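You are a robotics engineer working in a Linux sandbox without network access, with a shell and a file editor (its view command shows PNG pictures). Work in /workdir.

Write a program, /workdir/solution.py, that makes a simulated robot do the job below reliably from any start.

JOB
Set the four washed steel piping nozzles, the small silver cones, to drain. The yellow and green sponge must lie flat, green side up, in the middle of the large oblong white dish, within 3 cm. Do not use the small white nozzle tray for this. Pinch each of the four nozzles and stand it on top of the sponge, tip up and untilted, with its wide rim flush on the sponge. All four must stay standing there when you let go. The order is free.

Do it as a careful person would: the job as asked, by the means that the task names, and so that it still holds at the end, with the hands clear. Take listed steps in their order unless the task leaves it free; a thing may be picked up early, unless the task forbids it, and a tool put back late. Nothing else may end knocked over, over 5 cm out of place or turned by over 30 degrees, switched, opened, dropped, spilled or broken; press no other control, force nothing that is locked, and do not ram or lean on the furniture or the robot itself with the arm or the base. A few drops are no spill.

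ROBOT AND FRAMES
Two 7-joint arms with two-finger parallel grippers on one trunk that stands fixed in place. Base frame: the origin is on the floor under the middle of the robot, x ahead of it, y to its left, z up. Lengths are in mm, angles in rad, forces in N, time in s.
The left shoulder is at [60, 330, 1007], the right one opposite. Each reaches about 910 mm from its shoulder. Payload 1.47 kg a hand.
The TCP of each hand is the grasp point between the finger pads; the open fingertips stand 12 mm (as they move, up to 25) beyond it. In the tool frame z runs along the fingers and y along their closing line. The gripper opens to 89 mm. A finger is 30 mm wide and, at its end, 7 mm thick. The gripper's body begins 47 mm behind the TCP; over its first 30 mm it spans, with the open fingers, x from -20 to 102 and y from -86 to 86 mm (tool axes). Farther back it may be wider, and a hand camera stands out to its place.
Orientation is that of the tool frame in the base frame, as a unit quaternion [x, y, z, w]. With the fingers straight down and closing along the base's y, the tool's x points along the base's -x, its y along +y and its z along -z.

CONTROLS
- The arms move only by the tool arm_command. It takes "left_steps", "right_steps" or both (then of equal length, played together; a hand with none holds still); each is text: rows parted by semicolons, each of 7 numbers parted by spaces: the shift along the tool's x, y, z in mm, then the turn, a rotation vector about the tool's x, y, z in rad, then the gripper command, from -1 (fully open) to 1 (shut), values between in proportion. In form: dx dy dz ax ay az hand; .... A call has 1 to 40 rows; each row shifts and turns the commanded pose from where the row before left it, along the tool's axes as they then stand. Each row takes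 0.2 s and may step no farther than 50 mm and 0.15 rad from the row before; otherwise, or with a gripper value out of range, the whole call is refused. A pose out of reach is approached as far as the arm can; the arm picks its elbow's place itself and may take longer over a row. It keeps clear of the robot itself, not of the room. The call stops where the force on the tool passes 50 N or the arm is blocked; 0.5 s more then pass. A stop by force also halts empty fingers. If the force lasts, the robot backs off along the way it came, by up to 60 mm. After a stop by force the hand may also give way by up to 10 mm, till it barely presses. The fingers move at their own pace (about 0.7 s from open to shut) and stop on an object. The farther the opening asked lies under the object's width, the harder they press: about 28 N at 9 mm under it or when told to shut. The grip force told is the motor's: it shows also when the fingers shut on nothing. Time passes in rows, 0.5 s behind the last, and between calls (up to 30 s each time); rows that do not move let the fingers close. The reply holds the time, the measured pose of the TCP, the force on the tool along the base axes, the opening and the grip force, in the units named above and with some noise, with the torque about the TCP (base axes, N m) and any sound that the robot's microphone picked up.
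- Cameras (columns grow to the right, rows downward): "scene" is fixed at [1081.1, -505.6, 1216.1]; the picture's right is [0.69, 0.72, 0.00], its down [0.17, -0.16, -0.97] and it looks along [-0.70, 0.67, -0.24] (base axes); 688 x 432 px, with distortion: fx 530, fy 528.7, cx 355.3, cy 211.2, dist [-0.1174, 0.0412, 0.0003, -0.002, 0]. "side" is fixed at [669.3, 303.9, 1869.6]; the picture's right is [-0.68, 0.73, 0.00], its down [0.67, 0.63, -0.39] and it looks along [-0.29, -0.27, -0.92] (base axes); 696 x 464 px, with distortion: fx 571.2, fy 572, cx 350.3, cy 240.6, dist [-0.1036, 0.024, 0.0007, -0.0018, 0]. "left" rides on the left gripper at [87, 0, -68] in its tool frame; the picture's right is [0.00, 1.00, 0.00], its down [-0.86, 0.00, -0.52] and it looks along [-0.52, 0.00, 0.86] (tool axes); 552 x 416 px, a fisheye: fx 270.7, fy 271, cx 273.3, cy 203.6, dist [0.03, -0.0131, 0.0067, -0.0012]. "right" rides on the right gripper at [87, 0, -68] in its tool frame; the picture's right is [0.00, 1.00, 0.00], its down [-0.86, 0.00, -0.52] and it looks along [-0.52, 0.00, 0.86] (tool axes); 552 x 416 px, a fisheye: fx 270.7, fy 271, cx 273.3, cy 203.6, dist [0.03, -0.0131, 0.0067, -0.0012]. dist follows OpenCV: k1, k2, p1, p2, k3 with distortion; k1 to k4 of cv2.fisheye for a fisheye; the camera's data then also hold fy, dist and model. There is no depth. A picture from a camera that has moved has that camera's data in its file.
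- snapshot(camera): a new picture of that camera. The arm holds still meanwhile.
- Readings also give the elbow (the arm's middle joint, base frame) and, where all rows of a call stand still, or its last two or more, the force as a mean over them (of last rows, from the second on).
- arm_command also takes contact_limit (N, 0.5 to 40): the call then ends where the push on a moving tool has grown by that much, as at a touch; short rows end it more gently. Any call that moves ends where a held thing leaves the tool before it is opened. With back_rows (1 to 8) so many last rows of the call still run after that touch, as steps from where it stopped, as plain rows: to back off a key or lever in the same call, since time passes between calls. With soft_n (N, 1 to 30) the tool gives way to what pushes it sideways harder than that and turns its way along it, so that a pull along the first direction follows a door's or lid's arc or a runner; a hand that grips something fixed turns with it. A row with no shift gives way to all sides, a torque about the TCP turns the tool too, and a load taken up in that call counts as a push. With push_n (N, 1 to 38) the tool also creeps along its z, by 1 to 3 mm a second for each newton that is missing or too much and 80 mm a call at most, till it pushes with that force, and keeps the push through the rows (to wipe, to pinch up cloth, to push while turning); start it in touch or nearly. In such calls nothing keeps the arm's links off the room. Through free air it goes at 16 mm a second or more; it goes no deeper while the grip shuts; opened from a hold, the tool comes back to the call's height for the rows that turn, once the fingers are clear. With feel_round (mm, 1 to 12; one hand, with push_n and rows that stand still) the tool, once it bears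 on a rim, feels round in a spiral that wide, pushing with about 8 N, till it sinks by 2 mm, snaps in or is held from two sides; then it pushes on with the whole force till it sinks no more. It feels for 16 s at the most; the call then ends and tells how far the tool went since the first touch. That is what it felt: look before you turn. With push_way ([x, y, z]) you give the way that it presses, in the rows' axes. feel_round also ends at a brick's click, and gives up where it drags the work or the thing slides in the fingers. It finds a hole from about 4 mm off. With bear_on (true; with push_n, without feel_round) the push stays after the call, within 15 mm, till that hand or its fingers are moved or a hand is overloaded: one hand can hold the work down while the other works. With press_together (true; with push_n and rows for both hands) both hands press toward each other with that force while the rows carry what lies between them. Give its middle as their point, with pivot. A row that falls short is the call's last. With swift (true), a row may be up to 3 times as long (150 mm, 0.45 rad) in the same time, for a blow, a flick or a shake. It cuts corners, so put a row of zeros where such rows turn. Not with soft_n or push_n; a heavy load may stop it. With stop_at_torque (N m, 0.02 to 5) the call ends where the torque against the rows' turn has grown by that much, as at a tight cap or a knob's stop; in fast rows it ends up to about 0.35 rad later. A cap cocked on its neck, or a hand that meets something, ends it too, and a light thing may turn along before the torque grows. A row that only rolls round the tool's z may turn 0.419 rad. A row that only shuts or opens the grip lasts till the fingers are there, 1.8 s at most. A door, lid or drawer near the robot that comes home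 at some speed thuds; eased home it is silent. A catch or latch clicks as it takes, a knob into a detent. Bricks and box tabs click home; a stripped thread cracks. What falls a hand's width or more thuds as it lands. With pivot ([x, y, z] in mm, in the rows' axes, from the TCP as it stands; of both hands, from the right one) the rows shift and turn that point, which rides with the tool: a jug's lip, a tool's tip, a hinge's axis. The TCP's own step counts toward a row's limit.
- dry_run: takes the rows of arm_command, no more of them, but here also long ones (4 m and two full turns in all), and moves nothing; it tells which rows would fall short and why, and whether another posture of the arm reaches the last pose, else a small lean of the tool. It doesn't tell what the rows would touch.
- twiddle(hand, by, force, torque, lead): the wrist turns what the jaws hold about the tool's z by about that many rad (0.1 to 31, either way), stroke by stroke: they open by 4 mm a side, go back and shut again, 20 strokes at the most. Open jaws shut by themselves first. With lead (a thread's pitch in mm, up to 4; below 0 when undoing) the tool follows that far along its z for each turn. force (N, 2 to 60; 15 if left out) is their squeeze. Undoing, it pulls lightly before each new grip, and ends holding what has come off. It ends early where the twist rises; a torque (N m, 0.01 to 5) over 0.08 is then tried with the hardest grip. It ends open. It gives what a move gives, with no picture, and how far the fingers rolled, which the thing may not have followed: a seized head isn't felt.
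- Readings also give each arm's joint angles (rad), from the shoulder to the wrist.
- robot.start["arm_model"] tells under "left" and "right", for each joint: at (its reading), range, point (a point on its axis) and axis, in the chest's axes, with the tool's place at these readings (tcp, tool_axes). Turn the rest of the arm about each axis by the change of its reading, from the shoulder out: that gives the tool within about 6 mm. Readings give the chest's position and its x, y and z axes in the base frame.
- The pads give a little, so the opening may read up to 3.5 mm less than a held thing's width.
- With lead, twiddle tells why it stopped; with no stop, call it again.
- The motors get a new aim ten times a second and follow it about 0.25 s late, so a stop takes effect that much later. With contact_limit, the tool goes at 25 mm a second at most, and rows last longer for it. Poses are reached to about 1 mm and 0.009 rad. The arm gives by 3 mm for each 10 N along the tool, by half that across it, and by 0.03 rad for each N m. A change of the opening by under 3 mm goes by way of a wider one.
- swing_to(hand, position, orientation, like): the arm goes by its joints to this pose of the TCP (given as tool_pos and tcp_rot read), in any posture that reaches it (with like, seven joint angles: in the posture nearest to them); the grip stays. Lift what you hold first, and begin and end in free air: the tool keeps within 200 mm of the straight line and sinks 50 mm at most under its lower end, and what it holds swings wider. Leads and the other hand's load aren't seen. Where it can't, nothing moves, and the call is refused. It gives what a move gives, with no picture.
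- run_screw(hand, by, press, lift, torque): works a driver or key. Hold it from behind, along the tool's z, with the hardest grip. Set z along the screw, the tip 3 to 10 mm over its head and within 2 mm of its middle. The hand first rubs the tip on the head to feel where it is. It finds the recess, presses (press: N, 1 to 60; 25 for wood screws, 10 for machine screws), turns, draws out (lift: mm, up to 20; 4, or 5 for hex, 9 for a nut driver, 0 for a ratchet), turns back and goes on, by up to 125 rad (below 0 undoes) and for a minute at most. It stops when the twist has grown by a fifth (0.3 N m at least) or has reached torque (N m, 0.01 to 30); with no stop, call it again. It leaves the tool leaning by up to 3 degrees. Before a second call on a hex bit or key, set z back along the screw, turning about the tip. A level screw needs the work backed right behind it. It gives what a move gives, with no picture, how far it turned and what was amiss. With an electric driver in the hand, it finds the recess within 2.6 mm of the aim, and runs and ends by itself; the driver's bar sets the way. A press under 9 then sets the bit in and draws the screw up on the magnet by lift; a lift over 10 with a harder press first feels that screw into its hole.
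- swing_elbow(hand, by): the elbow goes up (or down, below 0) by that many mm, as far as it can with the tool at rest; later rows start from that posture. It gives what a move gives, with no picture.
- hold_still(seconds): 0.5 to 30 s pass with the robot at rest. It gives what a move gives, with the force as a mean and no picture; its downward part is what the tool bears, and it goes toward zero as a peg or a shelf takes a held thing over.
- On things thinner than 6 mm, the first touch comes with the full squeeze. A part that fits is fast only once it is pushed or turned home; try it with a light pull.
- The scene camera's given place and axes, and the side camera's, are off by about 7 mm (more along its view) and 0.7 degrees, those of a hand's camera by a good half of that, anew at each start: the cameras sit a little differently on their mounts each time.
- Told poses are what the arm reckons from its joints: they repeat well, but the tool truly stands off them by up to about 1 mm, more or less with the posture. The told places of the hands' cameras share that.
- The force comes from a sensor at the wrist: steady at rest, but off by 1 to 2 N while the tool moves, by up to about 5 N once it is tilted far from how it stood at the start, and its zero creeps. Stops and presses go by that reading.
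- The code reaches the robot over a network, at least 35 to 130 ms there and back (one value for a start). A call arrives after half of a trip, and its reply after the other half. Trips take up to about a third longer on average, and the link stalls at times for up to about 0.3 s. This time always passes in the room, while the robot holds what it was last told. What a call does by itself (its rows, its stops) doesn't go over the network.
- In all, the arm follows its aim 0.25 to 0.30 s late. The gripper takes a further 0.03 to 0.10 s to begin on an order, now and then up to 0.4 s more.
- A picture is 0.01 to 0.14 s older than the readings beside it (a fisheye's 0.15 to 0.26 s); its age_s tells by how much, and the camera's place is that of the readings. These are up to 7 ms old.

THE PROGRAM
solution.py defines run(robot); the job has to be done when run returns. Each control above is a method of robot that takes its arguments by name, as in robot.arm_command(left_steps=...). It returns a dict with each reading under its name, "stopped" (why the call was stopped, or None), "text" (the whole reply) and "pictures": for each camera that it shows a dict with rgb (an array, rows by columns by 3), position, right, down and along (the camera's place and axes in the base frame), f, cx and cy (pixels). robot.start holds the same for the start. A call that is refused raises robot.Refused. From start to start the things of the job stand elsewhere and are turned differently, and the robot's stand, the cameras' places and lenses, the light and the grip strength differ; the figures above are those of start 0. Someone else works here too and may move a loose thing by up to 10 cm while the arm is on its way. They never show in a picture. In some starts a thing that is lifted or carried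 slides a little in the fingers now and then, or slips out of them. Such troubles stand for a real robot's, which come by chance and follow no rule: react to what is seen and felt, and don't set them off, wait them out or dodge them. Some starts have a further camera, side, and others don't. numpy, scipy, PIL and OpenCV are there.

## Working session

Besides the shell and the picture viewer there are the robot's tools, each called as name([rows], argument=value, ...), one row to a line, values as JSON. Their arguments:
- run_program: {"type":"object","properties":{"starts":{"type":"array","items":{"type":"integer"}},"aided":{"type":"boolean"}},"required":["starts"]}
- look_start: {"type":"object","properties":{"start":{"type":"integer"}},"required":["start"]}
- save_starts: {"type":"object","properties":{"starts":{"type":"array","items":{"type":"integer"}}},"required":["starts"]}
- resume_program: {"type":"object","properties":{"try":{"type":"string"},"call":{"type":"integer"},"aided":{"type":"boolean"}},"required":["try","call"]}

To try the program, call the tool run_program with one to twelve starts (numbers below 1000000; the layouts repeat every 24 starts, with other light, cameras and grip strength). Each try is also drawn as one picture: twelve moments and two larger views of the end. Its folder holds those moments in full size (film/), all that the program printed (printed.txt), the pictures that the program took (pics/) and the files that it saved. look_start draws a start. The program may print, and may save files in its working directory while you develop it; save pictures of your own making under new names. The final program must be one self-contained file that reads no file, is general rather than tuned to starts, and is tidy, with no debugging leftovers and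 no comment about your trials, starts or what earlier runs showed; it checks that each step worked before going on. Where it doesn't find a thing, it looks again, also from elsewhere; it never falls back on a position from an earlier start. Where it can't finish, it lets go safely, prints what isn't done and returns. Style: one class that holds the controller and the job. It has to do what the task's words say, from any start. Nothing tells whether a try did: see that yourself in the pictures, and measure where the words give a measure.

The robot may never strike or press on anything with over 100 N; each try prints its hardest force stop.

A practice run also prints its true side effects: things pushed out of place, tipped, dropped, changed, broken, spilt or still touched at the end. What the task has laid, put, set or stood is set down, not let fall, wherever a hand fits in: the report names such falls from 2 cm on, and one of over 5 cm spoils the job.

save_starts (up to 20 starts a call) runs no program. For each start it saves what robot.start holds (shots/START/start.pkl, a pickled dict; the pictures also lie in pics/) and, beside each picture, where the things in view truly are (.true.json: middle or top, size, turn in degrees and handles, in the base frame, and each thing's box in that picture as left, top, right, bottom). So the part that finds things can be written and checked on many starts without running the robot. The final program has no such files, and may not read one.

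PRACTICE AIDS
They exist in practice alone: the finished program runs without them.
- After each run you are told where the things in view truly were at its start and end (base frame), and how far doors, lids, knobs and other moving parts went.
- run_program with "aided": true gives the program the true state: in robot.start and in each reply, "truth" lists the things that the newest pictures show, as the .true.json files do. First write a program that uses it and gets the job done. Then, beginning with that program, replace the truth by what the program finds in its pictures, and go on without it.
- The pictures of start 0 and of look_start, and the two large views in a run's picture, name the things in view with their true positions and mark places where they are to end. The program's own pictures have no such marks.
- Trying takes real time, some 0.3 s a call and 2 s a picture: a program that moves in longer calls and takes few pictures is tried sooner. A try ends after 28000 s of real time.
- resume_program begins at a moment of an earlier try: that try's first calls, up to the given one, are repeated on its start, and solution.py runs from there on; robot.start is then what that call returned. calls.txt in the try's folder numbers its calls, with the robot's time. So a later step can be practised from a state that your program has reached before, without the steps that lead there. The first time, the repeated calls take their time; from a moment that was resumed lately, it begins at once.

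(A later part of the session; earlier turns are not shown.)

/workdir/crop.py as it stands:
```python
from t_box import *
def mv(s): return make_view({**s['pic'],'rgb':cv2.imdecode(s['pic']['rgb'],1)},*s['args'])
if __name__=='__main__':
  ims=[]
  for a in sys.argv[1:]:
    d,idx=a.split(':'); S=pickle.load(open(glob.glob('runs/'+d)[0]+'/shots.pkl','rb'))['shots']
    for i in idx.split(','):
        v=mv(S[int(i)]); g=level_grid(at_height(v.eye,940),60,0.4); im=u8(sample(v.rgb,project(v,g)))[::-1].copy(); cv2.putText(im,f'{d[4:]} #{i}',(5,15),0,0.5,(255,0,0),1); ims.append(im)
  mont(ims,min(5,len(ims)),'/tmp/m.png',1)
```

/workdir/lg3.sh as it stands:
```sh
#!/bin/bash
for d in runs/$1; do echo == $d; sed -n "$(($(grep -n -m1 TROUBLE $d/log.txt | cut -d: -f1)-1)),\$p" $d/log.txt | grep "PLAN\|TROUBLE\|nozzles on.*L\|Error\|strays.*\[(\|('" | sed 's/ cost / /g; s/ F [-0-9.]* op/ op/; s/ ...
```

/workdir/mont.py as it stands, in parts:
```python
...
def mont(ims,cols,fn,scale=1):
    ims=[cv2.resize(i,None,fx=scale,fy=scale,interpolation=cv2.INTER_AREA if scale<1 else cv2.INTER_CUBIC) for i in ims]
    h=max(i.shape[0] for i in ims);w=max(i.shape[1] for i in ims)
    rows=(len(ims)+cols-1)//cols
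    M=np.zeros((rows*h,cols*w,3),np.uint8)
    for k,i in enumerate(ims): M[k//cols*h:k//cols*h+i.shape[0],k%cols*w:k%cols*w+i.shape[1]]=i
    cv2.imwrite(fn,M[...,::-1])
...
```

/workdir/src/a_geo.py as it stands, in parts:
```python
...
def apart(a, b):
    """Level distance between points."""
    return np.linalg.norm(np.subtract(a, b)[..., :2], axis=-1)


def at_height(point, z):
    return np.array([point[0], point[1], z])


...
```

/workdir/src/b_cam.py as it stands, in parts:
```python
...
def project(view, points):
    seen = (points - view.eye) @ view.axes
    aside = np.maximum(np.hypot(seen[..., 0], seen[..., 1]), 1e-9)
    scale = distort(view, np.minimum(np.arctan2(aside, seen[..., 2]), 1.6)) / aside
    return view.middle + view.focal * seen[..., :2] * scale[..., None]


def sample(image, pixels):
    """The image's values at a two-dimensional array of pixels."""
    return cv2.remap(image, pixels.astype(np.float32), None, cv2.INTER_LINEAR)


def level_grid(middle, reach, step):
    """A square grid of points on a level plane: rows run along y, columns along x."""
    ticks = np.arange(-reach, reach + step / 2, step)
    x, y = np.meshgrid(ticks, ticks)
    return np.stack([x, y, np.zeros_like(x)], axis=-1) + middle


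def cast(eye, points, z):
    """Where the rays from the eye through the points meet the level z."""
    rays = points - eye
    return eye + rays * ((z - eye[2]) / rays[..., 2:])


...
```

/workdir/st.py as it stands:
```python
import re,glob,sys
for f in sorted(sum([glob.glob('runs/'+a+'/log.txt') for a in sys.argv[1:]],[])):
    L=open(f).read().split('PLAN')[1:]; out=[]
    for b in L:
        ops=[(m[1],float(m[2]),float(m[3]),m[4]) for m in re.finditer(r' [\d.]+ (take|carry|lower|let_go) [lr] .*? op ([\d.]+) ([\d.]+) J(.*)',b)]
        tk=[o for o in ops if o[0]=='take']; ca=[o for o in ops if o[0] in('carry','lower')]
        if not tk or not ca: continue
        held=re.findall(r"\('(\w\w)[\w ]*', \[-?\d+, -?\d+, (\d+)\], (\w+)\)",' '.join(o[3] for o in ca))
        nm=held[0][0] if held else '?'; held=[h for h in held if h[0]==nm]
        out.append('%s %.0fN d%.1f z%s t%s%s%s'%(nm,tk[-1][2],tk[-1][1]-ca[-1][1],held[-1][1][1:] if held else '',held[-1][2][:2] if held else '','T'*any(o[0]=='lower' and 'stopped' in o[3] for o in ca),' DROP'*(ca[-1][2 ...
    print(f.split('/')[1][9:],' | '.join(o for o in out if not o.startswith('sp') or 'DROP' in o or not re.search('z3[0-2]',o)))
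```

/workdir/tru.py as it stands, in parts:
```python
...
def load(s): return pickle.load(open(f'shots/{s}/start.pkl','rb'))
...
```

run_program(starts=[96,108,109,110,111,112,113,114,115,116,117,118], aided=true)

```text
start 96: the program ran to its end; ended at 218 s after 134 calls; force stops 0; side effects: none; picture: runs/028_start96/film.png
truly, at the start (base frame, mm): sponge middle [447.0, 255.0, 926.0]; coaster tray top [702.0, 11.0, 914.0], turned 131.0 degrees; star nozzle middle [556.0, -116.0, 931.0], turned 135.0 degrees; round nozzle middle [535.0, -95.0, 931.0], turned 135.0 degrees; leaf nozzle middle [513.0, -74.0, 931.0], turned 135.0 degrees; fluted nozzle middle [492.0, -52.0, 931.0], turned 135.0 degrees; nozzle tray middle [524.0, -84.0, 920.0], turned 135.0 degrees
truly, at the end (base frame, mm): sponge middle [697.0, 13.0, 930.0]; coaster tray top [702.0, 11.0, 914.0], turned 131.0 degrees; star nozzle middle [668.0, 17.0, 963.0], turned 176.0 degrees; round nozzle middle [695.0, -3.0, 963.0], turned 175.0 degrees; leaf nozzle middle [697.0, 29.0, 963.0], turned 161.0 degrees; fluted nozzle middle [729.0, 8.0, 963.0], turned 161.0 degrees
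truly, parts that move: top kitchen unit drawer slides from 0 (shut) to 475 (open) mm: 0 at the start, 0 to 0 on the way, 0 at the end; second kitchen unit drawer slides from 0 (shut) to 475 (open) mm: 0 at the start, 0 to 0 on the way, 0 at the end
The four nozzles drain on the sponge.

start 108: the program ran to its end; ended at 239 s after 135 calls; force stops 0; side effects: none; picture: runs/028_start108/film.png
truly, at the start (base frame, mm): sponge middle [371.0, 179.0, 926.0]; coaster tray top [557.0, 247.0, 914.0], turned 146.0 degrees; star nozzle middle [556.0, -115.0, 931.0], turned 135.0 degrees; round nozzle middle [535.0, -94.0, 931.0], turned 135.0 degrees; leaf nozzle middle [514.0, -73.0, 931.0], turned 135.0 degrees; fluted nozzle middle [493.0, -52.0, 931.0], turned 135.0 degrees; nozzle tray middle [525.0, -83.0, 920.0], turned 135.0 degrees; white dish middle [557.0, 247.0, 920.0], turned 146.0 degrees
truly, at the end (base frame, mm): sponge middle [557.0, 248.0, 930.0]; coaster tray top [557.0, 247.0, 914.0], turned 146.0 degrees; star nozzle middle [530.0, 238.0, 963.0], turned -154.0 degrees; round nozzle middle [565.0, 235.0, 963.0], turned -94.0 degrees; leaf nozzle middle [551.0, 262.0, 963.0], turned 176.0 degrees; fluted nozzle middle [585.0, 260.0, 963.0], turned 176.0 degrees
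truly, parts that move: top kitchen unit drawer slides from 0 (shut) to 475 (open) mm: 0 at the start, 0 to 0 on the way, 0 at the end; second kitchen unit drawer slides from 0 (shut) to 475 (open) mm: 0 at the start, 0 to 0 on the way, 0 at the end
The four nozzles drain on the sponge.

start 109: the program ran to its end; ended at 237 s after 137 calls; force stops 0; side effects: none; picture: runs/028_start109/film.png
truly, at the start (base frame, mm): sponge middle [575.0, 86.0, 926.0]; coaster tray top [582.0, 317.0, 914.0], turned -72.0 degrees; star nozzle middle [569.0, -60.0, 931.0], turned 135.0 degrees; round nozzle middle [548.0, -39.0, 931.0], turned 135.0 degrees; leaf nozzle middle [527.0, -18.0, 931.0], turned 135.0 degrees; fluted nozzle middle [506.0, 4.0, 931.0], turned 135.0 degrees; nozzle tray middle [537.0, -28.0, 920.0], turned 135.0 degrees; white dish middle [582.0, 317.0, 920.0], turned -72.0 degrees; top kitchen unit drawer middle [577.0, 96.0, 788.0], slid to 0.0 (shut 0.0, open 475.0)
truly, at the end (base frame, mm): sponge middle [582.0, 318.0, 930.0]; coaster tray top [582.0, 317.0, 914.0], turned -72.0 degrees; star nozzle middle [557.0, 305.0, 963.0], turned -146.0 degrees; round nozzle middle [592.0, 308.0, 963.0], turned -86.0 degrees; leaf nozzle middle [572.0, 332.0, 963.0], turned -177.0 degrees; fluted nozzle middle [608.0, 335.0, 963.0], turned -176.0 degrees
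truly, parts that move: top kitchen unit drawer slides from 0 (shut) to 475 (open) mm: 0 at the start, 0 to 0 on the way, 0 at the end; second kitchen unit drawer slides from 0 (shut) to 475 (open) mm: 0 at the start, 0 to 0 on the way, 0 at the end; third kitchen unit drawer slides from 0 (shut) to 475 (open) mm: 0 at the start, 0 to 0 on the way, 0 at the end
The four nozzles drain on the sponge.

start 110: the program ran to its end; ended at 234 s after 133 calls; force stops 0; side effects: none; picture: runs/028_start110/film.png
truly, at the start (base frame, mm): sponge middle [376.0, 109.0, 926.0]; coaster tray top [605.0, 214.0, 914.0], turned 103.0 degrees; star nozzle middle [561.0, -182.0, 931.0], turned 135.0 degrees; round nozzle middle [540.0, -161.0, 931.0], turned 135.0 degrees; leaf nozzle middle [518.0, -139.0, 931.0], turned 135.0 degrees; fluted nozzle middle [497.0, -118.0, 931.0], turned 135.0 degrees; white dish middle [605.0, 214.0, 920.0], turned 103.0 degrees; nozzle tray middle [529.0, -150.0, 920.0], turned 135.0 degrees; top kitchen unit drawer middle [577.0, 26.0, 788.0], slid to 0.0 (shut 0.0, open 475.0)
truly, at the end (base frame, mm): sponge middle [606.0, 211.0, 930.0]; coaster tray top [605.0, 214.0, 914.0], turned 103.0 degrees; star nozzle middle [575.0, 205.0, 963.0], turned -168.0 degrees; round nozzle middle [610.0, 194.0, 963.0], turned -107.0 degrees; leaf nozzle middle [601.0, 226.0, 963.0], turned 162.0 degrees; fluted nozzle middle [635.0, 215.0, 963.0], turned 162.0 degrees
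truly, parts that move: top kitchen unit drawer slides from 0 (shut) to 475 (open) mm: 0 at the start, 0 to 0 on the way, 0 at the end; second kitchen unit drawer slides from 0 (shut) to 475 (open) mm: 0 at the start, 0 to 0 on the way, 0 at the end
The four nozzles drain on the sponge.

start 111: the program ran to its end; ended at 444 s after 276 calls; force stops 0; side effects: none; picture: runs/028_start111/film.png
truly, at the start (base frame, mm): sponge middle [331.0, -1.0, 926.0]; coaster tray top [497.0, 64.0, 914.0], turned -137.0 degrees; star nozzle middle [525.0, -217.0, 931.0], turned 135.0 degrees; round nozzle middle [504.0, -196.0, 931.0], turned 135.0 degrees; leaf nozzle middle [483.0, -175.0, 931.0], turned 135.0 degrees; fluted nozzle middle [462.0, -153.0, 931.0], turned 135.0 degrees; white dish middle [497.0, 64.0, 920.0], turned -137.0 degrees; nozzle tray middle [494.0, -185.0, 920.0], turned 135.0 degrees; tumbler middle [754.0, 47.0, 956.0], turned 135.0 degrees; top kitchen unit drawer middle [577.0, 26.0, 788.0], slid to 0.0 (shut 0.0, open 475.0)
truly, at the end (base frame, mm): sponge middle [498.0, 63.0, 930.0]; coaster tray top [497.0, 64.0, 914.0], turned -137.0 degrees; star nozzle middle [467.0, 64.0, 963.0], turned 178.0 degrees; round nozzle middle [498.0, 46.0, 963.0], turned -123.0 degrees; leaf nozzle middle [496.0, 79.0, 963.0], turned 149.0 degrees; fluted nozzle middle [528.0, 61.0, 963.0], turned 150.0 degrees
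truly, parts that move: top kitchen unit drawer slides from 0 (shut) to 475 (open) mm: 0 at the start, 0 to 0 on the way, 0 at the end; second kitchen unit drawer slides from 0 (shut) to 475 (open) mm: 0 at the start, 0 to 0 on the way, 0 at the end
Looking again, as nothing is between the fingers.
Looking again, as nothing is between the fingers.
The four nozzles drain on the sponge.

start 112: the program ran to its end; ended at 293 s after 162 calls; force stops 0; side effects: none; picture: runs/028_start112/film.png
truly, at the start (base frame, mm): sponge middle [566.0, 223.0, 926.0]; coaster tray top [456.0, 21.0, 914.0], turned 85.0 degrees; star nozzle middle [669.0, -160.0, 931.0], turned 135.0 degrees; round nozzle middle [648.0, -139.0, 931.0], turned 135.0 degrees; leaf nozzle middle [626.0, -117.0, 931.0], turned 135.0 degrees; fluted nozzle middle [605.0, -96.0, 931.0], turned 135.0 degrees; white dish middle [456.0, 21.0, 920.0], turned 85.0 degrees; nozzle tray middle [637.0, -128.0, 920.0], turned 135.0 degrees
truly, at the end (base frame, mm): sponge middle [455.0, 19.0, 930.0]; coaster tray top [456.0, 21.0, 914.0], turned 85.0 degrees; star nozzle middle [454.0, 1.0, 963.0], turned -125.0 degrees; round nozzle middle [486.0, 14.0, 963.0], turned 162.0 degrees; leaf nozzle middle [424.0, 23.0, 963.0], turned -154.0 degrees; fluted nozzle middle [455.0, 35.0, 963.0], turned -139.0 degrees
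truly, parts that move: top kitchen unit drawer slides from 0 (shut) to 475 (open) mm: 0 at the start, 0 to 0 on the way, 0 at the end
Looking again, as the right hand has no room or reach for a grip.
The four nozzles drain on the sponge.

start 113: the program ran to its end; ended at 437 s after 249 calls; force stops 0; side effects: none; picture: runs/028_start113/film.png
truly, at the start (base frame, mm): sponge middle [337.0, 134.0, 926.0]; coaster tray top [549.0, 304.0, 914.0], turned -118.0 degrees; star nozzle middle [551.0, -121.0, 931.0], turned 135.0 degrees; round nozzle middle [530.0, -100.0, 931.0], turned 135.0 degrees; leaf nozzle middle [508.0, -78.0, 931.0], turned 135.0 degrees; fluted nozzle middle [487.0, -57.0, 931.0], turned 135.0 degrees; nozzle tray middle [519.0, -89.0, 920.0], turned 135.0 degrees; white dish middle [549.0, 304.0, 920.0], turned -118.0 degrees
truly, at the end (base frame, mm): sponge middle [549.0, 303.0, 930.0]; coaster tray top [549.0, 304.0, 914.0], turned -118.0 degrees; star nozzle middle [523.0, 287.0, 963.0], turned -148.0 degrees; round nozzle middle [560.0, 291.0, 963.0], turned -28.0 degrees; leaf nozzle middle [540.0, 316.0, 963.0], turned -178.0 degrees; fluted nozzle middle [575.0, 317.0, 963.0], turned -178.0 degrees; white dish middle [549.0, 304.0, 920.0], turned -118.0 degrees
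truly, parts that move: top kitchen unit drawer slides from 0 (shut) to 475 (open) mm: 0 at the start, 0 to 0 on the way, 0 at the end; second kitchen unit drawer slides from 0 (shut) to 475 (open) mm: 0 at the start, 0 to 0 on the way, 0 at the end; third kitchen unit drawer slides from 0 (shut) to 475 (open) mm: 0 at the start, 0 to 0 on the way, 0 at the end
Looking again, as nothing is between the fingers.
The four nozzles drain on the sponge.

start 114: the program ran to its end; ended at 258 s after 144 calls; force stops 0; side effects: none; picture: runs/028_start114/film.png
truly, at the start (base frame, mm): sponge middle [434.0, -37.0, 926.0]; coaster tray top [595.0, 165.0, 914.0], turned 75.0 degrees; star nozzle middle [667.0, -146.0, 931.0], turned 135.0 degrees; round nozzle middle [646.0, -125.0, 931.0], turned 135.0 degrees; leaf nozzle middle [624.0, -104.0, 931.0], turned 135.0 degrees; fluted nozzle middle [603.0, -83.0, 931.0], turned 135.0 degrees; white dish middle [595.0, 165.0, 920.0], turned 75.0 degrees; nozzle tray middle [635.0, -115.0, 920.0], turned 135.0 degrees
truly, at the end (base frame, mm): sponge middle [589.0, 160.0, 930.0]; coaster tray top [595.0, 165.0, 914.0], turned 75.0 degrees; star nozzle middle [580.0, 133.0, 963.0], turned -105.0 degrees; round nozzle middle [573.0, 164.0, 963.0], turned 180.0 degrees; leaf nozzle middle [604.0, 157.0, 963.0], turned -120.0 degrees; fluted nozzle middle [598.0, 188.0, 963.0], turned -136.0 degrees
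truly, parts that move: top kitchen unit drawer slides from 0 (shut) to 475 (open) mm: 0 at the start, 0 to 0 on the way, 0 at the end; second kitchen unit drawer slides from 0 (shut) to 475 (open) mm: 0 at the start, 0 to 0 on the way, 0 at the end
The four nozzles drain on the sponge.

start 115: the program ran to its end; ended at 343 s after 207 calls; force stops 0; side effects: none; picture: runs/028_start115/film.png
truly, at the start (base frame, mm): sponge middle [453.0, 15.0, 926.0]; coaster tray top [617.0, 274.0, 914.0], turned -168.0 degrees; star nozzle middle [603.0, -94.0, 931.0], turned 135.0 degrees; round nozzle middle [582.0, -73.0, 931.0], turned 135.0 degrees; leaf nozzle middle [561.0, -52.0, 931.0], turned 135.0 degrees; fluted nozzle middle [540.0, -30.0, 931.0], turned 135.0 degrees; nozzle tray middle [571.0, -62.0, 920.0], turned 135.0 degrees; white dish middle [617.0, 274.0, 920.0], turned -168.0 degrees
truly, at the end (base frame, mm): sponge middle [617.0, 275.0, 930.0]; coaster tray top [617.0, 274.0, 914.0], turned -168.0 degrees; star nozzle middle [590.0, 263.0, 963.0], turned -152.0 degrees; round nozzle middle [629.0, 259.0, 963.0], turned -101.0 degrees; leaf nozzle middle [608.0, 289.0, 963.0], turned 179.0 degrees; fluted nozzle middle [645.0, 289.0, 963.0], turned 178.0 degrees
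truly, parts that move: top kitchen unit drawer slides from 0 (shut) to 475 (open) mm: 0 at the start, 0 to 0 on the way, 0 at the end; second kitchen unit drawer slides from 0 (shut) to 475 (open) mm: 0 at the start, 0 to 0 on the way, 0 at the end; third kitchen unit drawer slides from 0 (shut) to 475 (open) mm: 0 at the start, 0 to 0 on the way, 0 at the end
Looking again, as nothing is between the fingers.
The four nozzles drain on the sponge.

start 116: the program ran to its end; ended at 211 s after 132 calls; force stops 0; side effects: none; picture: runs/028_start116/film.png
truly, at the start (base frame, mm): sponge middle [458.0, 28.0, 926.0]; coaster tray top [808.0, 6.0, 916.0], turned -59.0 degrees; star nozzle middle [663.0, -79.0, 931.0], turned 135.0 degrees; round nozzle middle [642.0, -58.0, 931.0], turned 135.0 degrees; leaf nozzle middle [621.0, -37.0, 931.0], turned 135.0 degrees; fluted nozzle middle [600.0, -16.0, 931.0], turned 135.0 degrees; nozzle tray middle [631.0, -47.0, 920.0], turned 135.0 degrees; top kitchen unit drawer middle [577.0, 26.0, 788.0], slid to 0.0 (shut 0.0, open 475.0)
truly, at the end (base frame, mm): sponge middle [795.0, 12.0, 932.0]; coaster tray top [808.0, 6.0, 916.0], turned -59.0 degrees; star nozzle middle [765.0, 13.0, 964.0], turned 166.0 degrees; round nozzle middle [794.0, 28.0, 964.0], turned 120.0 degrees; leaf nozzle middle [797.0, -5.0, 965.0], turned 138.0 degrees; fluted nozzle middle [829.0, 9.0, 965.0], turned 151.0 degrees
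truly, parts that move: top kitchen unit drawer slides from 0 (shut) to 475 (open) mm: 0 at the start, 0 to 0 on the way, 0 at the end; tap spout turns from 0 (shut) to 60 (open) degrees: 0 at the start, 0 to 0 on the way, 0 at the end; second kitchen unit drawer slides from 0 (shut) to 475 (open) mm: 0 at the start, 0 to 0 on the way, 0 at the end; tap lever turns from 0 (shut) to 40 (open) degrees: -0 at the start, -0 to -0 on the way, -0 at the end
The four nozzles drain on the sponge.

start 117: the program ran to its end; ended at 2723 s after 1894 calls; force stops 0; side effects: none; picture: runs/028_start117/film.png
truly, at the start (base frame, mm): sponge middle [529.0, 143.0, 926.0]; coaster tray top [733.0, -72.0, 914.0], turned 138.0 degrees; star nozzle middle [641.0, -173.0, 931.0], turned 135.0 degrees; round nozzle middle [619.0, -151.0, 931.0], turned 135.0 degrees; leaf nozzle middle [598.0, -130.0, 931.0], turned 135.0 degrees; fluted nozzle middle [577.0, -109.0, 931.0], turned 135.0 degrees; nozzle tray middle [609.0, -141.0, 920.0], turned 135.0 degrees
truly, at the end (base frame, mm): sponge middle [726.0, -75.0, 930.0]; coaster tray top [733.0, -72.0, 914.0], turned 138.0 degrees; star nozzle middle [709.0, -71.0, 963.0], turned -164.0 degrees; round nozzle middle [724.0, -88.0, 963.0], turned -175.0 degrees; leaf nozzle middle [743.0, -76.0, 963.0], turned -136.0 degrees; fluted nozzle middle [733.0, -44.0, 963.0], turned -161.0 degrees
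truly, parts that move: top kitchen unit drawer slides from 0 (shut) to 475 (open) mm: 0 at the start, 0 to 0 on the way, 0 at the end; tap spout turns from 0 (shut) to 60 (open) degrees: 0 at the start, 0 to 0 on the way, 0 at the end; second kitchen unit drawer slides from 0 (shut) to 475 (open) mm: 0 at the start, 0 to 0 on the way, 0 at the end
Looking again, as no further nozzle is to be seen.
Looking again, as no further nozzle is to be seen.
Looking again, as nothing is between the fingers.
Looking again, as no further nozzle is to be seen.
Looking again, as no further nozzle is to be seen.
Looking again, as no further nozzle is to be seen.
Looking again, as no further nozzle is to be seen.
Looking again, as no further nozzle is to be seen.
Not done: 1 of the nozzles do not stand on the sponge.

start 118: the program ran to its end; ended at 240 s after 134 calls; force stops 0; side effects: none; picture: runs/028_start118/film.png
truly, at the start (base frame, mm): sponge middle [381.0, 28.0, 926.0]; coaster tray top [605.0, 272.0, 914.0], turned -148.0 degrees; star nozzle middle [523.0, -84.0, 931.0], turned 135.0 degrees; round nozzle middle [501.0, -63.0, 931.0], turned 135.0 degrees; leaf nozzle middle [480.0, -42.0, 931.0], turned 135.0 degrees; fluted nozzle middle [459.0, -21.0, 931.0], turned 135.0 degrees; nozzle tray middle [491.0, -52.0, 920.0], turned 135.0 degrees; white dish middle [605.0, 272.0, 920.0], turned -148.0 degrees
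truly, at the end (base frame, mm): sponge middle [605.0, 271.0, 930.0]; coaster tray top [605.0, 272.0, 914.0], turned -148.0 degrees; star nozzle middle [576.0, 262.0, 963.0], turned -178.0 degrees; round nozzle middle [611.0, 253.0, 963.0], turned -103.0 degrees; leaf nozzle middle [599.0, 284.0, 963.0], turned -178.0 degrees; fluted nozzle middle [633.0, 276.0, 963.0], turned -179.0 degrees
truly, parts that move: top kitchen unit drawer slides from 0 (shut) to 475 (open) mm: 0 at the start, 0 to 0 on the way, 0 at the end; second kitchen unit drawer slides from 0 (shut) to 475 (open) mm: 0 at the start, 0 to 0 on the way, 0 at the end
The four nozzles drain on the sponge.
```

```bash
cd /workdir && grep "PLAN\|TROUBLE\|nozzles on sponge\|('\|notice.*sponge" runs/028_start117/log.txt | sed 's/ cost / /g; s/ F [-0-9.]* op/ op/; s/J[-0-9.,]*//; s/stopped in row [0-9]* ([a-z ]*)://; s/  */ /g' | cut -c1-190 | head -70; python3 st.py '028*' | grep -c . ; python3 st.py '028*' | grep DROP
```

```text
 notice #4 sponge (array([530.2, 143.2, 942.2]), np.float64(48.3)) 0.2s
 notice #9 sponge (array([529.2, 144.4, 940.9]), np.float64(48.3)) 0.0s
 notice #12 sponge (array([529.2, 143.5, 940.9]), np.float64(48.3)) 0.0s
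 nozzles on sponge []
 notice #15 sponge (array([529.3, 143.3, 940.9]), np.float64(48.4)) 0.0s
PLAN lean 15 off [-5.8 0. 29.5] pick 0.0 tw 3 place 0.5 tw 27 lean 15 0.0s
 85.0 carry r 725 -75 971.7 h48 l15 e3.2 op 51.9 5.7 ('sponge', [727, -74, 954], None)
 88.4 lower r 725 -75 946.6 h48 l15 e5.7 op 51.9 6.4 the forc ('sponge', [727, -74, 930], None)
 notice #19 sponge (array([726.4, -73.5, 944.9]), np.float64(47.8)) 0.0s
 nozzles on sponge []
PLAN lean 10 off [-5.9 0. 35.7] pick 7.4 tw -68 place 2.4 tw -5 lean 14 0.4s
 119.8 carry r 731 -44 996.5 h18 l14 e1.4 op 17.1 28.3 ('fluted n', [732, -44, 979], 4)
 121.5 lower r 733 -46 987.3 h18 l14 e1.2 op 16.8 27.8 ('fluted n', [734, -46, 968], 4)
 122.8 lower r 731 -45 982.7 h17 l14 e0.8 op 16.8 27.8 ('fluted n', [733, -45, 964], 4)
 124.1 let_go r 731 -45 982.9 h17 l14 op 26.1 0.0 ('fluted n', [734, -44, 963], 0)
 notice #27 sponge (array([726.5, -73.6, 944.9]), np.float64(48.0)) 0.0s
 nozzles on sponge [[27.3, 13.5]]
PLAN lean 6 off [ 2.9 0. 35.9] pick 2.0 tw -51 place 6.2 tw 43 lean 14 0.4s
 154.3 carry r 738 -86 995.2 h63 l14 e0.3 op 16.8 27.6 ('leaf noz', [742, -79, 978], 8)
 156.0 lower r 737 -86 986.1 h63 l14 e1.2 op 16.8 27.9 ('leaf noz', [741, -78, 969], 8)
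 157.4 lower r 738 -86 980.8 h63 l14 e0.7 op 16.8 28.0 ('leaf noz', [742, -79, 964], 8)
 158.7 let_go r 738 -86 980.5 h63 l14 op 25.5 0.1 ('leaf noz', [744, -76, 963], 0)
 notice #35 sponge (array([726.5, -73.6, 944.9]), np.float64(47.5)) 0.0s
 nozzles on sponge [[27.6, 13.6], [10.0, -13.9]]
PLAN lean 6 off [-0.7 0. 31.5] pick 2.5 tw -48 place 0.1 tw -4 lean 6 0.1s
 191.8 carry r 707 -72 992.9 h18 l6 e1.4 op 18.3 28.1 ('round no', [709, -72, 980], 1)
 193.5 lower r 708 -72 980.3 h18 l6 e1.1 op 18.3 28.3 ('round no', [711, -72, 967], 1)
 194.6 lower r 708 -71 978.4 h18 l6 e1.5 op 18.3 27.6 ('round no', [710, -71, 965], 1)
 195.9 let_go r 708 -71 978.3 h18 l6 op 27.9 0.0 ('round no', [710, -71, 963], 0)
 notice #43 sponge (array([726.5, -73.7, 944.9]), np.float64(47.5)) 0.0s
 nozzles on sponge [[27.5, 13.8], [10.5, -13.5]]
PLAN lean 6 off [ 3.3 0. 31.9] pick 5.5 tw -61 place 0.0 tw -4 lean 6 0.2s
 449.0 carry r 704 -73 992.1 h17 l6 e0.5 op 18.0 27.9 ('star noz', [710, -72, 979], 1) ('round no', [728, -73, 963], 1) ('leaf noz', [748, -77, 963], 0)
 450.6 lower r 704 -73 981.2 h17 l6 e0.6 op 18.0 27.7 ('star noz', [710, -72, 968], 1) ('round no', [730, -73, 963], 0) ('leaf noz', [751, -78, 963], 0)
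 451.8 lower r 704 -73 976.7 h17 l6 e0.6 op 18.0 27.5 ('star noz', [711, -72, 963], 1) ('round no', [732, -74, 963], 0) ('leaf noz', [753, -79, 963], 3)
 notice #131 sponge (array([726.9, -73.9, 944.9]), np.float64(47.8)) 0.0s
 nozzles on sponge [[26.9, 14.5], [-8.7, 13.7], [14.3, -21.4]]
PLAN lean 14 off [-3.1 0. 37.2] pick 0.0 tw -5 place 5.5 tw -3 lean 14 0.4s
 725.3 take r 746 -78 981.5 h15 l14 e1.3 op 24.9 0.0 ('round no', [731, -78, 963], 0)
 726.5 take r 746 -78 981.5 h15 l14 op 16.5 28.1 ('round no', [731, -80, 963], 0)
 728.4 carry r 737 -79 997.9 h18 l14 e0.8 op 16.5 28.1 ('round no', [727, -84, 963], 0) ('leaf noz', [743, -78, 980], 0)
 730.0 lower r 738 -79 986.4 h18 l14 e0.7 op 16.5 27.6 ('round no', [725, -87, 963], 0) ('leaf noz', [743, -77, 968], 1)
 731.2 lower r 737 -78 983.9 h18 l14 e1.4 op 16.5 27.8 the force ('round no', [723, -87, 963], 0) ('leaf noz', [742, -76, 965], 0)
 732.5 let_go r 737 -78 984.0 h18 l14 op 25.2 0.1 ('leaf noz', [743, -76, 963], 0)
 notice #227 sponge (array([726.5, -74.1, 944.9]), np.float64(47.5)) 0.0s
 nozzles on sponge [[26.9, 14.9], [9.7, -13.7], [-8.9, 15.0]]
TROUBLE no further nozzle is to be seen
 notice #324 sponge (array([726.4, -73.9, 944.9]), np.float64(47.4)) 0.0s
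 nozzles on sponge [[26.8, 14.6], [9.9, -13.3], [-8.9, 14.6]]
TROUBLE no further nozzle is to be seen
 notice #417 sponge (array([726.4, -74. , 944.9]), np.float64(47.4)) 0.0s
 nozzles on sponge [[27.2, 14.7], [9.9, -13.5], [-8.8, 14.7]]
PLAN lean 20 off [-9.2 0. 28.2] pick 0.9 tw 34 place 6.2 tw -65 lean 20 0.2s
TROUBLE nothing is between the fingers
 notice #470 sponge (array([726.4, -73.9, 944.9]), np.float64(47.4)) 0.0s
 nozzles on sponge [[26.9, 14.7], [9.5, -13.2], [-8.8, 14.6]]
TROUBLE no further nozzle is to be seen
 notice #567 sponge (array([726.4, -74. , 944.9]), np.float64(47.4)) 0.0s
 nozzles on sponge [[26.9, 14.7], [9.9, -13.4], [-8.8, 14.7]]
TROUBLE no further nozzle is to be seen
 notice #652 sponge (array([726.5, -73.9, 944.9]), np.float64(47.4)) 0.0s
 nozzles on sponge [[10.0, -13.7], [26.8, 14.6], [-8.9, 15.0]]
TROUBLE no further nozzle is to be seen
 notice #741 sponge (array([726. , -74.3, 944.9]), np.float64(47.5)) 0.0s
 nozzles on sponge [[27.5, 14.6], [10.4, -14.0], [-9.2, 15.4]]
TROUBLE no further nozzle is to be seen
 notice #830 sponge (array([726.4, -73.9, 944.9]), np.float64(47.4)) 0.0s
 nozzles on sponge [[9.9, -13.7], [26.7, 14.5], [-8.8, 14.9]]
TROUBLE no further nozzle is to be seen
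 notice #915 sponge (array([726.4, -74.1, 944.9]), np.float64(47.4)) 0.0s
12
```

```bash
cd /workdir && ./lg3.sh '028_start11[1235]' 160 22; cat crop2.py
```

```text
== runs/028_start111
 158.9 carry l 498 -77 978.6 h-14 l6 e117.2 op 0.0 23.2 the held ('round no', [472, -100, 916], 103)
TROUBLE nothing is between the fingers
 strays #42 [498. -77.] (225, 125) [([471, -100, 911.1], 'L144', 0.35)]
 strays #46 [ 472. -101.] (185, 50) [([470, -102, 911.1], 'L144', 0.33)]
PLAN lean 0 off [ 8. -15.2 25.2] pick 7.9 tw -68 place 1.7 tw -4 lean 0 0.2s
 205.9 take l 474 -99 937.2 h-114 l-0 op 36.0 23.3 ('round no', [473, -99, 917], 103)
 209.8 carry l 395 -73 972.8 h-54 l0 e0.5 op 36.0 23.1 ('round no', [396, -75, 952], 102)
 215.6 lower l 394 -73 941.8 h-54 l-0 e0.4 op 36.0 23.8 ('round no', [396, -75, 921], 103)
 217.3 lower l 394 -73 937.3 h-54 l-0 e0.7 op 36.0 23.1 the force ('round no', [395, -74, 917], 103)
 strays #55 [411. -70.] (225, 125) [([393, -75, 911.1], 'L-150', 0.33)]
 strays #59 [393. -76.] (185, 50) [([393, -74, 911.1], 'L-144', 0.48)]
PLAN lean -9 off [-10.2 0. 30. ] pick 6.7 tw -94 place 51.8 tw 35 lean 73 0.2s
 264.8 take l 395 -73 938.7 h-144 l-9 op 21.6 27.5 ('round no', [393, -73, 916], 104)
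 272.6 carry l 436 -92 978.0 h-15 l3 e0.6 op 21.6 26.9 ('round no', [443, -93, 957], 92)
 276.4 right_nozzle l 403 -83 966.1 h-15 l73 e0.5 op 21.6 26.6 ('round no', [424, -88, 964], 22)
 279.7 lower l 403 -82 939.4 h-15 l73 e1.3 op 21.6 26.2 the force ('round no', [425, -88, 938], 22)
 280.8 let_go l 403 -83 939.3 h-15 l73 op 38.4 0.0 ('round no', [412, -83, 927], 0)
 strays #68 [428. -89.] (225, 125) [([409, -84, 911.1], 'U', 0.71)]
 strays #72 [409. -84.] (185, 50) [([410, -84, 911.1], 'U', 0.7)]
PLAN lean 6 off [ 3.3 0. 31.9] pick 0.0 tw 5 place 7.1 tw 92 lean 6 0.5s
 338.3 carry l 398 -78 979.1 h-11 l6 e152.5 op 0.0 20.1 the held ('round no', [417, -94, 927], 0)
TROUBLE nothing is between the fingers
== runs/028_start112
TROUBLE the right hand has no room or reach for a grip
PLAN lean 15 off [-5.8 0. 29.5] pick 0.8 tw -33 place 0.0 tw 4 lean 15 0.0s
 123.3 carry l 453 20 973.4 h-35 l15 e2.2 op 51.8 5.2 ('sponge', [454, 19, 956], None)
 127.0 lower l 454 19 946.3 h-34 l15 e5.0 op 51.8 6.6 the force ('sponge', [455, 18, 930], None)
PLAN lean 6 off [-5.1 0. 35.1] pick 7.4 tw -68 place 0.0 tw -2 lean 6 0.4s
 167.2 carry r 457 37 997.1 h40 l6 e1.6 op 17.3 27.7 ('fluted n', [456, 36, 979], 1)
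 168.9 lower r 456 36 985.5 h41 l6 e0.1 op 17.3 28.0 ('fluted n', [455, 35, 967], 1)
 170.1 lower r 456 36 981.4 h41 l6 e0.2 op 17.3 27.0 ('fluted n', [455, 35, 963], 1)
PLAN lean 6 off [ 3.3 0. 31.9] pick 2.1 tw -51 place 0.0 tw -3 lean 6 0.1s
 203.5 carry r 420 18 992.2 h41 l6 e0.7 op 18.9 28.0 ('leaf noz', [425, 22, 979], 1)
 205.2 lower r 420 18 981.1 h41 l6 e0.6 op 18.9 27.9 ('leaf noz', [425, 22, 968], 1)
 206.4 lower r 419 18 978.6 h41 l6 e1.4 op 18.9 28.1 ('leaf noz', [424, 23, 965], 1)
 207.7 let_go r 419 18 978.6 h41 l6 op 27.5 0.1 ('leaf noz', [424, 23, 963], 0)
PLAN lean 6 off [-0.7 0. 31.5] pick 2.5 tw -48 place 1.5 tw -44 lean 6 0.2s
 238.1 carry r 482 15 991.4 h-5 l6 e1.4 op 18.2 27.9 ('round no', [485, 14, 978], 0)
 239.8 lower r 482 15 982.0 h-4 l6 e0.5 op 18.2 27.9 ('round no', [486, 14, 968], 1)
 241.2 lower r 482 15 977.0 h-4 l6 e0.6 op 18.2 27.4 ('round no', [485, 14, 963], 0)
PLAN lean 6 off [ 2.9 0. 35.9] pick 4.7 tw -61 place 0.6 tw 16 lean 6 0.3s
 276.2 carry r 450 -2 996.2 h55 l6 e1.1 op 16.6 27.8 ('star noz', [453, 2, 980], 0)
 277.9 lower r 451 -3 985.7 h56 l6 e0.4 op 16.6 28.2 ('star noz', [454, 1, 969], 0)
 279.1 lower r 451 -3 981.6 h56 l6 e0.4 op 16.6 28.0 ('star noz', [454, 1, 965], 1)
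 280.5 let_go r 451 -3 981.6 h56 l6 op 25.9 0.2 ('star noz', [454, 1, 963], 0)
== runs/028_start113
 186.6 carry l 538 132 975.5 h13 l6 e153.5 op 0.0 20.1 the held ('round no', [663, 102, 920], 116)
TROUBLE nothing is between the fingers
 187.8 recover l 540 133 976.0 h13 l6 op 28.1 0.1 ('round no', [659, 101, 916], 103)
 strays #42 [538. 132.] (225, 125) [([656, 101, 907.9], 'L162', 0.3)]
 strays #46 [656. 101.] (185, 50) [([660, 100, 907.9], 'L162', 0.37)]
PLAN lean 0 off [26. 0. 26.] pick 0.0 tw 3 place 4.0 tw 68 lean 0 0.2s
 240.8 carry l 457 118 969.9 h40 l0 e0.9 op 16.8 24.8 ('round no', [463, 123, 952], 104)
 246.8 lower l 456 118 937.8 h40 l-0 e0.7 op 16.8 24.7 ('round no', [463, 123, 920], 104)
 248.4 lower l 457 118 934.8 h40 l-0 e0.9 op 16.8 25.0 the force ('round no', [463, 123, 917], 104)
 strays #55 [477. 135.] (225, 125) [([462, 123, 907.9], 'L-138', 0.2)]
 strays #59 [463. 124.] (185, 50) [([463, 124, 907.9], 'L-144', 0.39)]
PLAN lean -9 off [-10.2 0. 30. ] pick 10.5 tw -117 place 50.3 tw 30 lean 73 0.6s
 304.3 take l 466 125 936.9 h-144 l-9 op 21.6 24.9 ('round no', [463, 122, 917], 103)
 311.9 carry l 464 118 973.6 h0 l3 e1.0 op 21.6 25.0 ('round no', [471, 119, 954], 91)
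 315.7 right_nozzle l 429 119 961.5 h-0 l73 e0.3 op 21.6 25.2 ('round no', [450, 119, 963], 21)
 318.8 lower l 430 119 938.4 h-0 l73 e3.4 op 21.6 24.7 the force ('round no', [451, 119, 939], 21)
 320.0 let_go l 430 119 938.5 h0 l73 op 38.4 0.1 ('round no', [436, 116, 927], 0)
 strays #68 [456. 119.] (225, 125) [([435, 116, 907.9], 'U', 0.68)]
 strays #72 [435. 116.] (185, 50) [([436, 116, 907.9], 'U', 0.7)]
PLAN lean 6 off [-4.6 0. 31.1] pick 0.0 tw -0 place 5.5 tw -83 lean 6 0.5s
 378.3 carry l 559 289 991.1 h-88 l6 e0.5 op 18.4 25.1 ('round no', [559, 291, 978], 1)
 380.0 lower l 559 288 980.3 h-88 l6 e0.9 op 18.4 25.1 ('round no', [559, 290, 967], 1)
== runs/028_start115
 168.0 carry l 592 87 975.9 h-3 l6 e171.3 op 0.0 23.1 the held ('round no', [611, 55, 916], 103)
TROUBLE nothing is between the fingers
 strays #42 [592. 87.] (225, 125) [([610, 53, 910.8], 'L-48', 0.04)]
 strays #46 [611. 54.] (185, 50) [([610, 54, 910.8], 'L-48', 0.34)]
PLAN lean -9 off [-10.2 0. 30. ] pick 0.4 tw -21 place 51.0 tw 42 lean 73 0.5s
 218.4 carry l 562 98 976.8 h15 l3 e0.7 op 21.7 28.1 ('round no', [569, 101, 955], 91)
 222.2 right_nozzle l 529 89 964.7 h15 l73 e0.8 op 21.7 28.3 ('round no', [551, 95, 964], 22)
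 225.3 lower l 529 89 939.1 h15 l73 e1.2 op 21.7 27.8 ('round no', [551, 95, 939], 21)
 227.2 let_go l 529 89 939.1 h15 l73 op 38.5 0.1 ('round no', [537, 93, 927], 0)
 strays #55 [553. 95.] (225, 125) [([535, 93, 910.8], 'U', 0.66)]
 strays #59 [535. 94.] (185, 50) [([535, 94, 910.8], 'U', 0.62)]
PLAN lean 6 off [-4.6 0. 31.1] pick 0.0 tw -4 place 5.7 tw -86 lean 6 0.5s
 283.1 carry l 625 260 993.4 h-93 l6 e1.1 op 8.0 27.9 ('round no', [624, 250, 961], 16) ('leaf noz', [608, 288, 964], 1) ('fluted n', [644, 286, 964], 2)
 288.1 carry l 625 260 1012.7 h-33 l6 e1.2 op 8.0 28.2 ('round no', [634, 255, 980], 17) ('fluted n', [645, 289, 963], 0)
 289.8 lower l 625 261 1001.8 h-33 l6 e0.9 op 8.0 27.8 ('round no', [634, 255, 969], 16)
 291.0 lower l 626 261 998.6 h-33 l6 e1.1 op 8.0 28.4 ('round no', [634, 256, 966], 16)
 292.5 let_go l 626 261 998.7 h-33 l6 op 28.0 0.1 ('round no', [629, 259, 963], 0)
PLAN lean 6 off [ 3.3 0. 31.9] pick 2.2 tw -7 place 1.0 tw 36 lean 6 0.1s
 324.7 carry l 584 260 993.2 h28 l6 e2.0 op 17.5 28.1 ('star noz', [592, 264, 979], 1)
 326.4 lower l 583 259 983.7 h29 l6 e0.8 op 17.5 27.9 ('star noz', [590, 263, 969], 0)
 327.8 lower l 582 259 978.7 h28 l6 e0.8 op 17.5 27.5 ('star noz', [590, 263, 964], 1)
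from crop import *
ims=[]
for a in sys.argv[1:]:
    d,idx,c=a.split(':'); S=pickle.load(open(glob.glob('runs/'+d)[0]+'/shots.pkl','rb'))['shots']; c=[float(x) for x in c.split(',')]
    for i in idx.split(','):
        v=mv(S[int(i)]); g=level_grid(at_height(c,922),45,0.36); im=u8(sample(v.rgb,project(v,g)))[::-1].copy(); cv2.putText(im,f'{d[4:]} #{i}',(5,15),0,0.5,(255,0,0),1); ims.append(im)
mont(ims,min(4,len(ims)),'/tmp/m.png',1)
```

```bash
cd /workdir && cat crop.py | head -40; cat t7.py; cat > crop3.py <<'E'
from crop import *
ims=[]
for a in sys.argv[1:]:
    d,idx,c=a.split(':'); S=pickle.load(open(glob.glob('runs/'+d)[0]+'/shots.pkl','rb'))['shots']; c=[float(x) for x in c.split(',')]
    for i in idx.split(','):
        v=mv(S[int(i)]); g=level_grid(np.array(c),50,0.25); im=u8(sample(v.rgb,project(v,g)))[::-1].copy(); cv2.putText(im,f'{d[4:]} #{i}',(5,15),0,0.5,(255,0,0),1); ims.append(im)
mont(ims,min(3,len(ims)),'/tmp/m.png',1)
E
python3 crop3.py 028_start117:42,43,130,131,226,227:726,-74,978
```

```text
from t_box import *
def mv(s): return make_view({**s['pic'],'rgb':cv2.imdecode(s['pic']['rgb'],1)},*s['args'])
if __name__=='__main__':
  ims=[]
  for a in sys.argv[1:]:
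    d,idx=a.split(':'); S=pickle.load(open(glob.glob('runs/'+d)[0]+'/shots.pkl','rb'))['shots']
    for i in idx.split(','):
        v=mv(S[int(i)]); g=level_grid(at_height(v.eye,940),60,0.4); im=u8(sample(v.rgb,project(v,g)))[::-1].copy(); cv2.putText(im,f'{d[4:]} #{i}',(5,15),0,0.5,(255,0,0),1); ims.append(im)
  mont(ims,min(5,len(ims)),'/tmp/m.png',1)
from crop import *
import collections,gc
def tips(view,floor,ths):
    step, z = 0.5, floor + NOZZLE_HEIGHT - 1
    grid = level_grid(at_height(view.eye, z), 0.45 * (view.eye[2] - z), step)
    pixels = project(view, grid)
    light = cv2.GaussianBlur(sample(view.rgb[..., 1], pixels), (0, 0), 1) + 3
    dark = 1 - light / cv2.morphologyEx(light, cv2.MORPH_CLOSE, disc(31))
    free = cv2.erode(sample(view.free, pixels), disc(9), borderValue=0) > 0.99
    out={}
    for th in ths:
        labels, count = ndimage.label(cv2.dilate((dark > th).astype(np.uint8), disc(5))); t=[]
        for label in range(1, count + 1):
            hole = (labels == label) & (dark > th)
            middle, radius = cv2.minEnclosingCircle(grid[hole][:, :2].astype(np.float32))
            around = np.abs(apart(grid[..., :2], middle) - radius - 2) < 1
            if free[hole].all() and radius < 7 and light[hole].min() < 0.35 * np.percentile(light[around], 30): t.append(np.array(middle))
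        out[th]=t
    return out
ths=(0.5,0.6,0.68,0.75,0.82); E=collections.defaultdict(list)
for d in sorted(sum([glob.glob('runs/'+a) for a in sys.argv[1:]],[])):
    V=pickle.load(open(d+'/shots.pkl','rb'))['shots']; V=[v for v in V if v['tag'] in('nozzles_on','stand_nozzle')][:26]
    for s in V:
        v=None
        for floor in (914,946):
            N=[(n,np.array(t['centre'])) for n,t in s['T'].items() if n.endswith('nozzle') and t['tilt']<3 and abs(t['centre'][2]-17.5-floor)<4 and apart(t['centre'],s['pic']['position'])<26]
            if not N: continue
            v=v or mv(s); R=tips(v,floor,ths)
            for n,c in N:
                for th in ths: E[n,floor,th].append(min([apart(m,c[:2]) for m in R[th]]+[99]))
    del V; gc.collect()
for k in sorted({k[:2] for k in E}):
    print(k,len(E[(*k,0.6)]),*['| %.2f miss%d m%.1f x%.1f'%(th,(e>5).sum(),e[e<=5].mean(),e[e<=5].max()) for th in ths for e in [np.array(E[(*k,th)])]])
```

View /tmp/m.png

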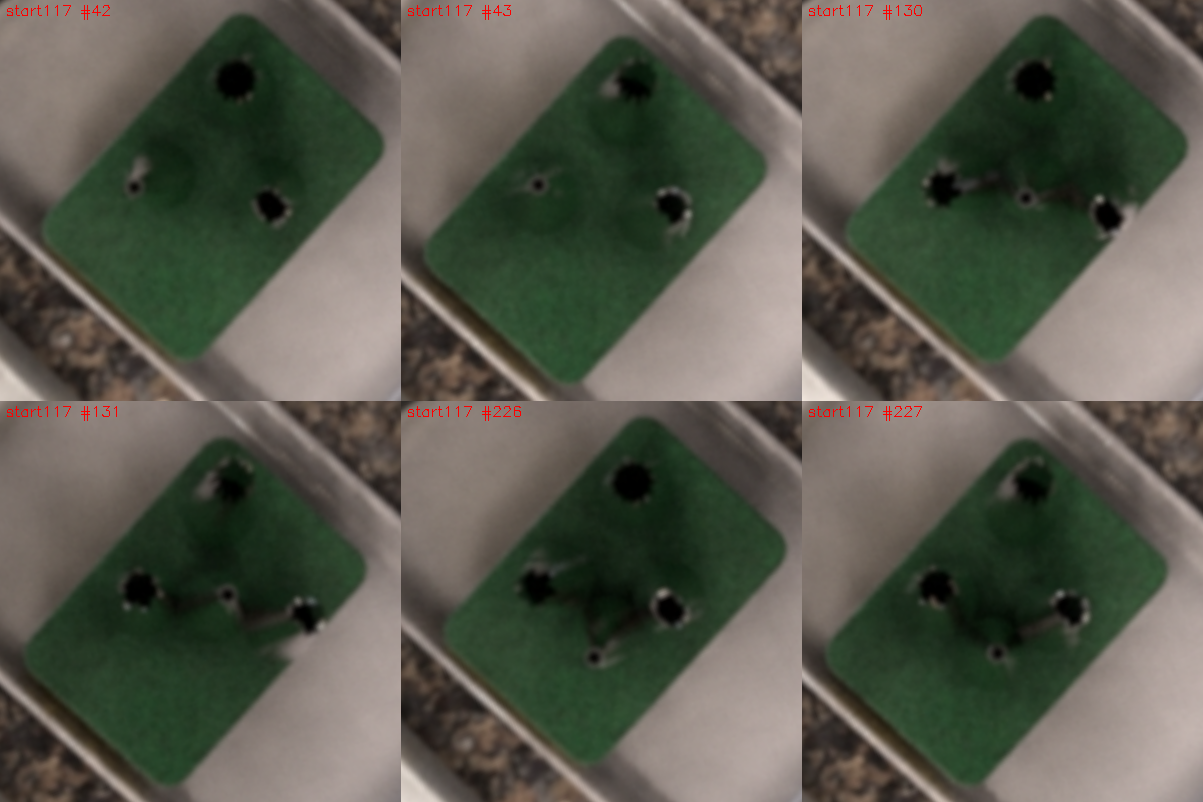

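```bash
cd /workdir && ls runs | sed 's/_.*//' | uniq -c | tail -14 | tr '\n' ' '; cat > t12.py <<'E'
from crop import *
import gc
D=[]
for d in sorted(sum([glob.glob('runs/'+a) for a in sys.argv[1:]],[])):
    try: V=pickle.load(open(d+'/shots.pkl','rb'))['shots']
    except Exception: continue
    V=[(i,v) for i,v in enumerate(V) if v['tag'] in('nozzles_on','stand_nozzle')][:34]
    for i,s in V:
        T=s['T']; sp=T.get('sponge'); eye=s['pic']['position']
        if sp is None: continue
        on=apart(sp['centre'],eye)<45
        floor=sp['centre'][2]+16 if on else 914
        v=mv(s); z=floor+33
        grid = level_grid(at_height(v.eye, z), 0.45 * (v.eye[2] - z), 0.5); px=project(v,grid)
        N=[(n[:4],cast(v.eye,np.array(t['centre'])+[0,0,16],z),t['tilt'],t['centre']) for n,t in T.items() if n.endswith('nozzle')]
        D.append(dict(d=d[5:],i=i,on=on,rgb=np.round(sample(v.rgb,px)*100).astype(np.uint16),free=sample(v.free,px)>0.99,o=grid[0,0],eye=v.eye,N=N,T={k:T.get(k) for k in('sponge','nozzle tray')}))
    del V; gc.collect()
    pickle.dump(D,open('/tmp/tips_%s.pkl'%d[5:],'wb')); D=[]
E
python3 t12.py '023*' '025*' '026*' '028*'; du -shc /tmp/tips_* | tail -1; python3 -c "
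import pickle;D=pickle.load(open('/tmp/tips_028_start117.pkl','rb'));print(D[3]['T'])"
```

```text
      1 015       1 016       4 017       4 018       4 019       2 020       8 021       3 022      12 023       1 024      12 025       8 026      12 027      12 028 537M	total
{'sponge': {'name': 'sponge', 'centre': [529.0, 143.0, 926.0], 'corners': [[477.0, 129.0, 913.0], [522.0, 89.0, 913.0], [581.0, 156.0, 927.0], [536.0, 196.0, 913.0]], 'top_z': 942.0}, 'nozzle tray': {'name': 'nozzle tray', 'centre': [609.0, -141.0, 920.0], 'size': [130.0, 75.0, 20.0], 'yaw': 135.0, 'tilt': 0, 'foot_top_z': [910.0, 930.0]}}
```

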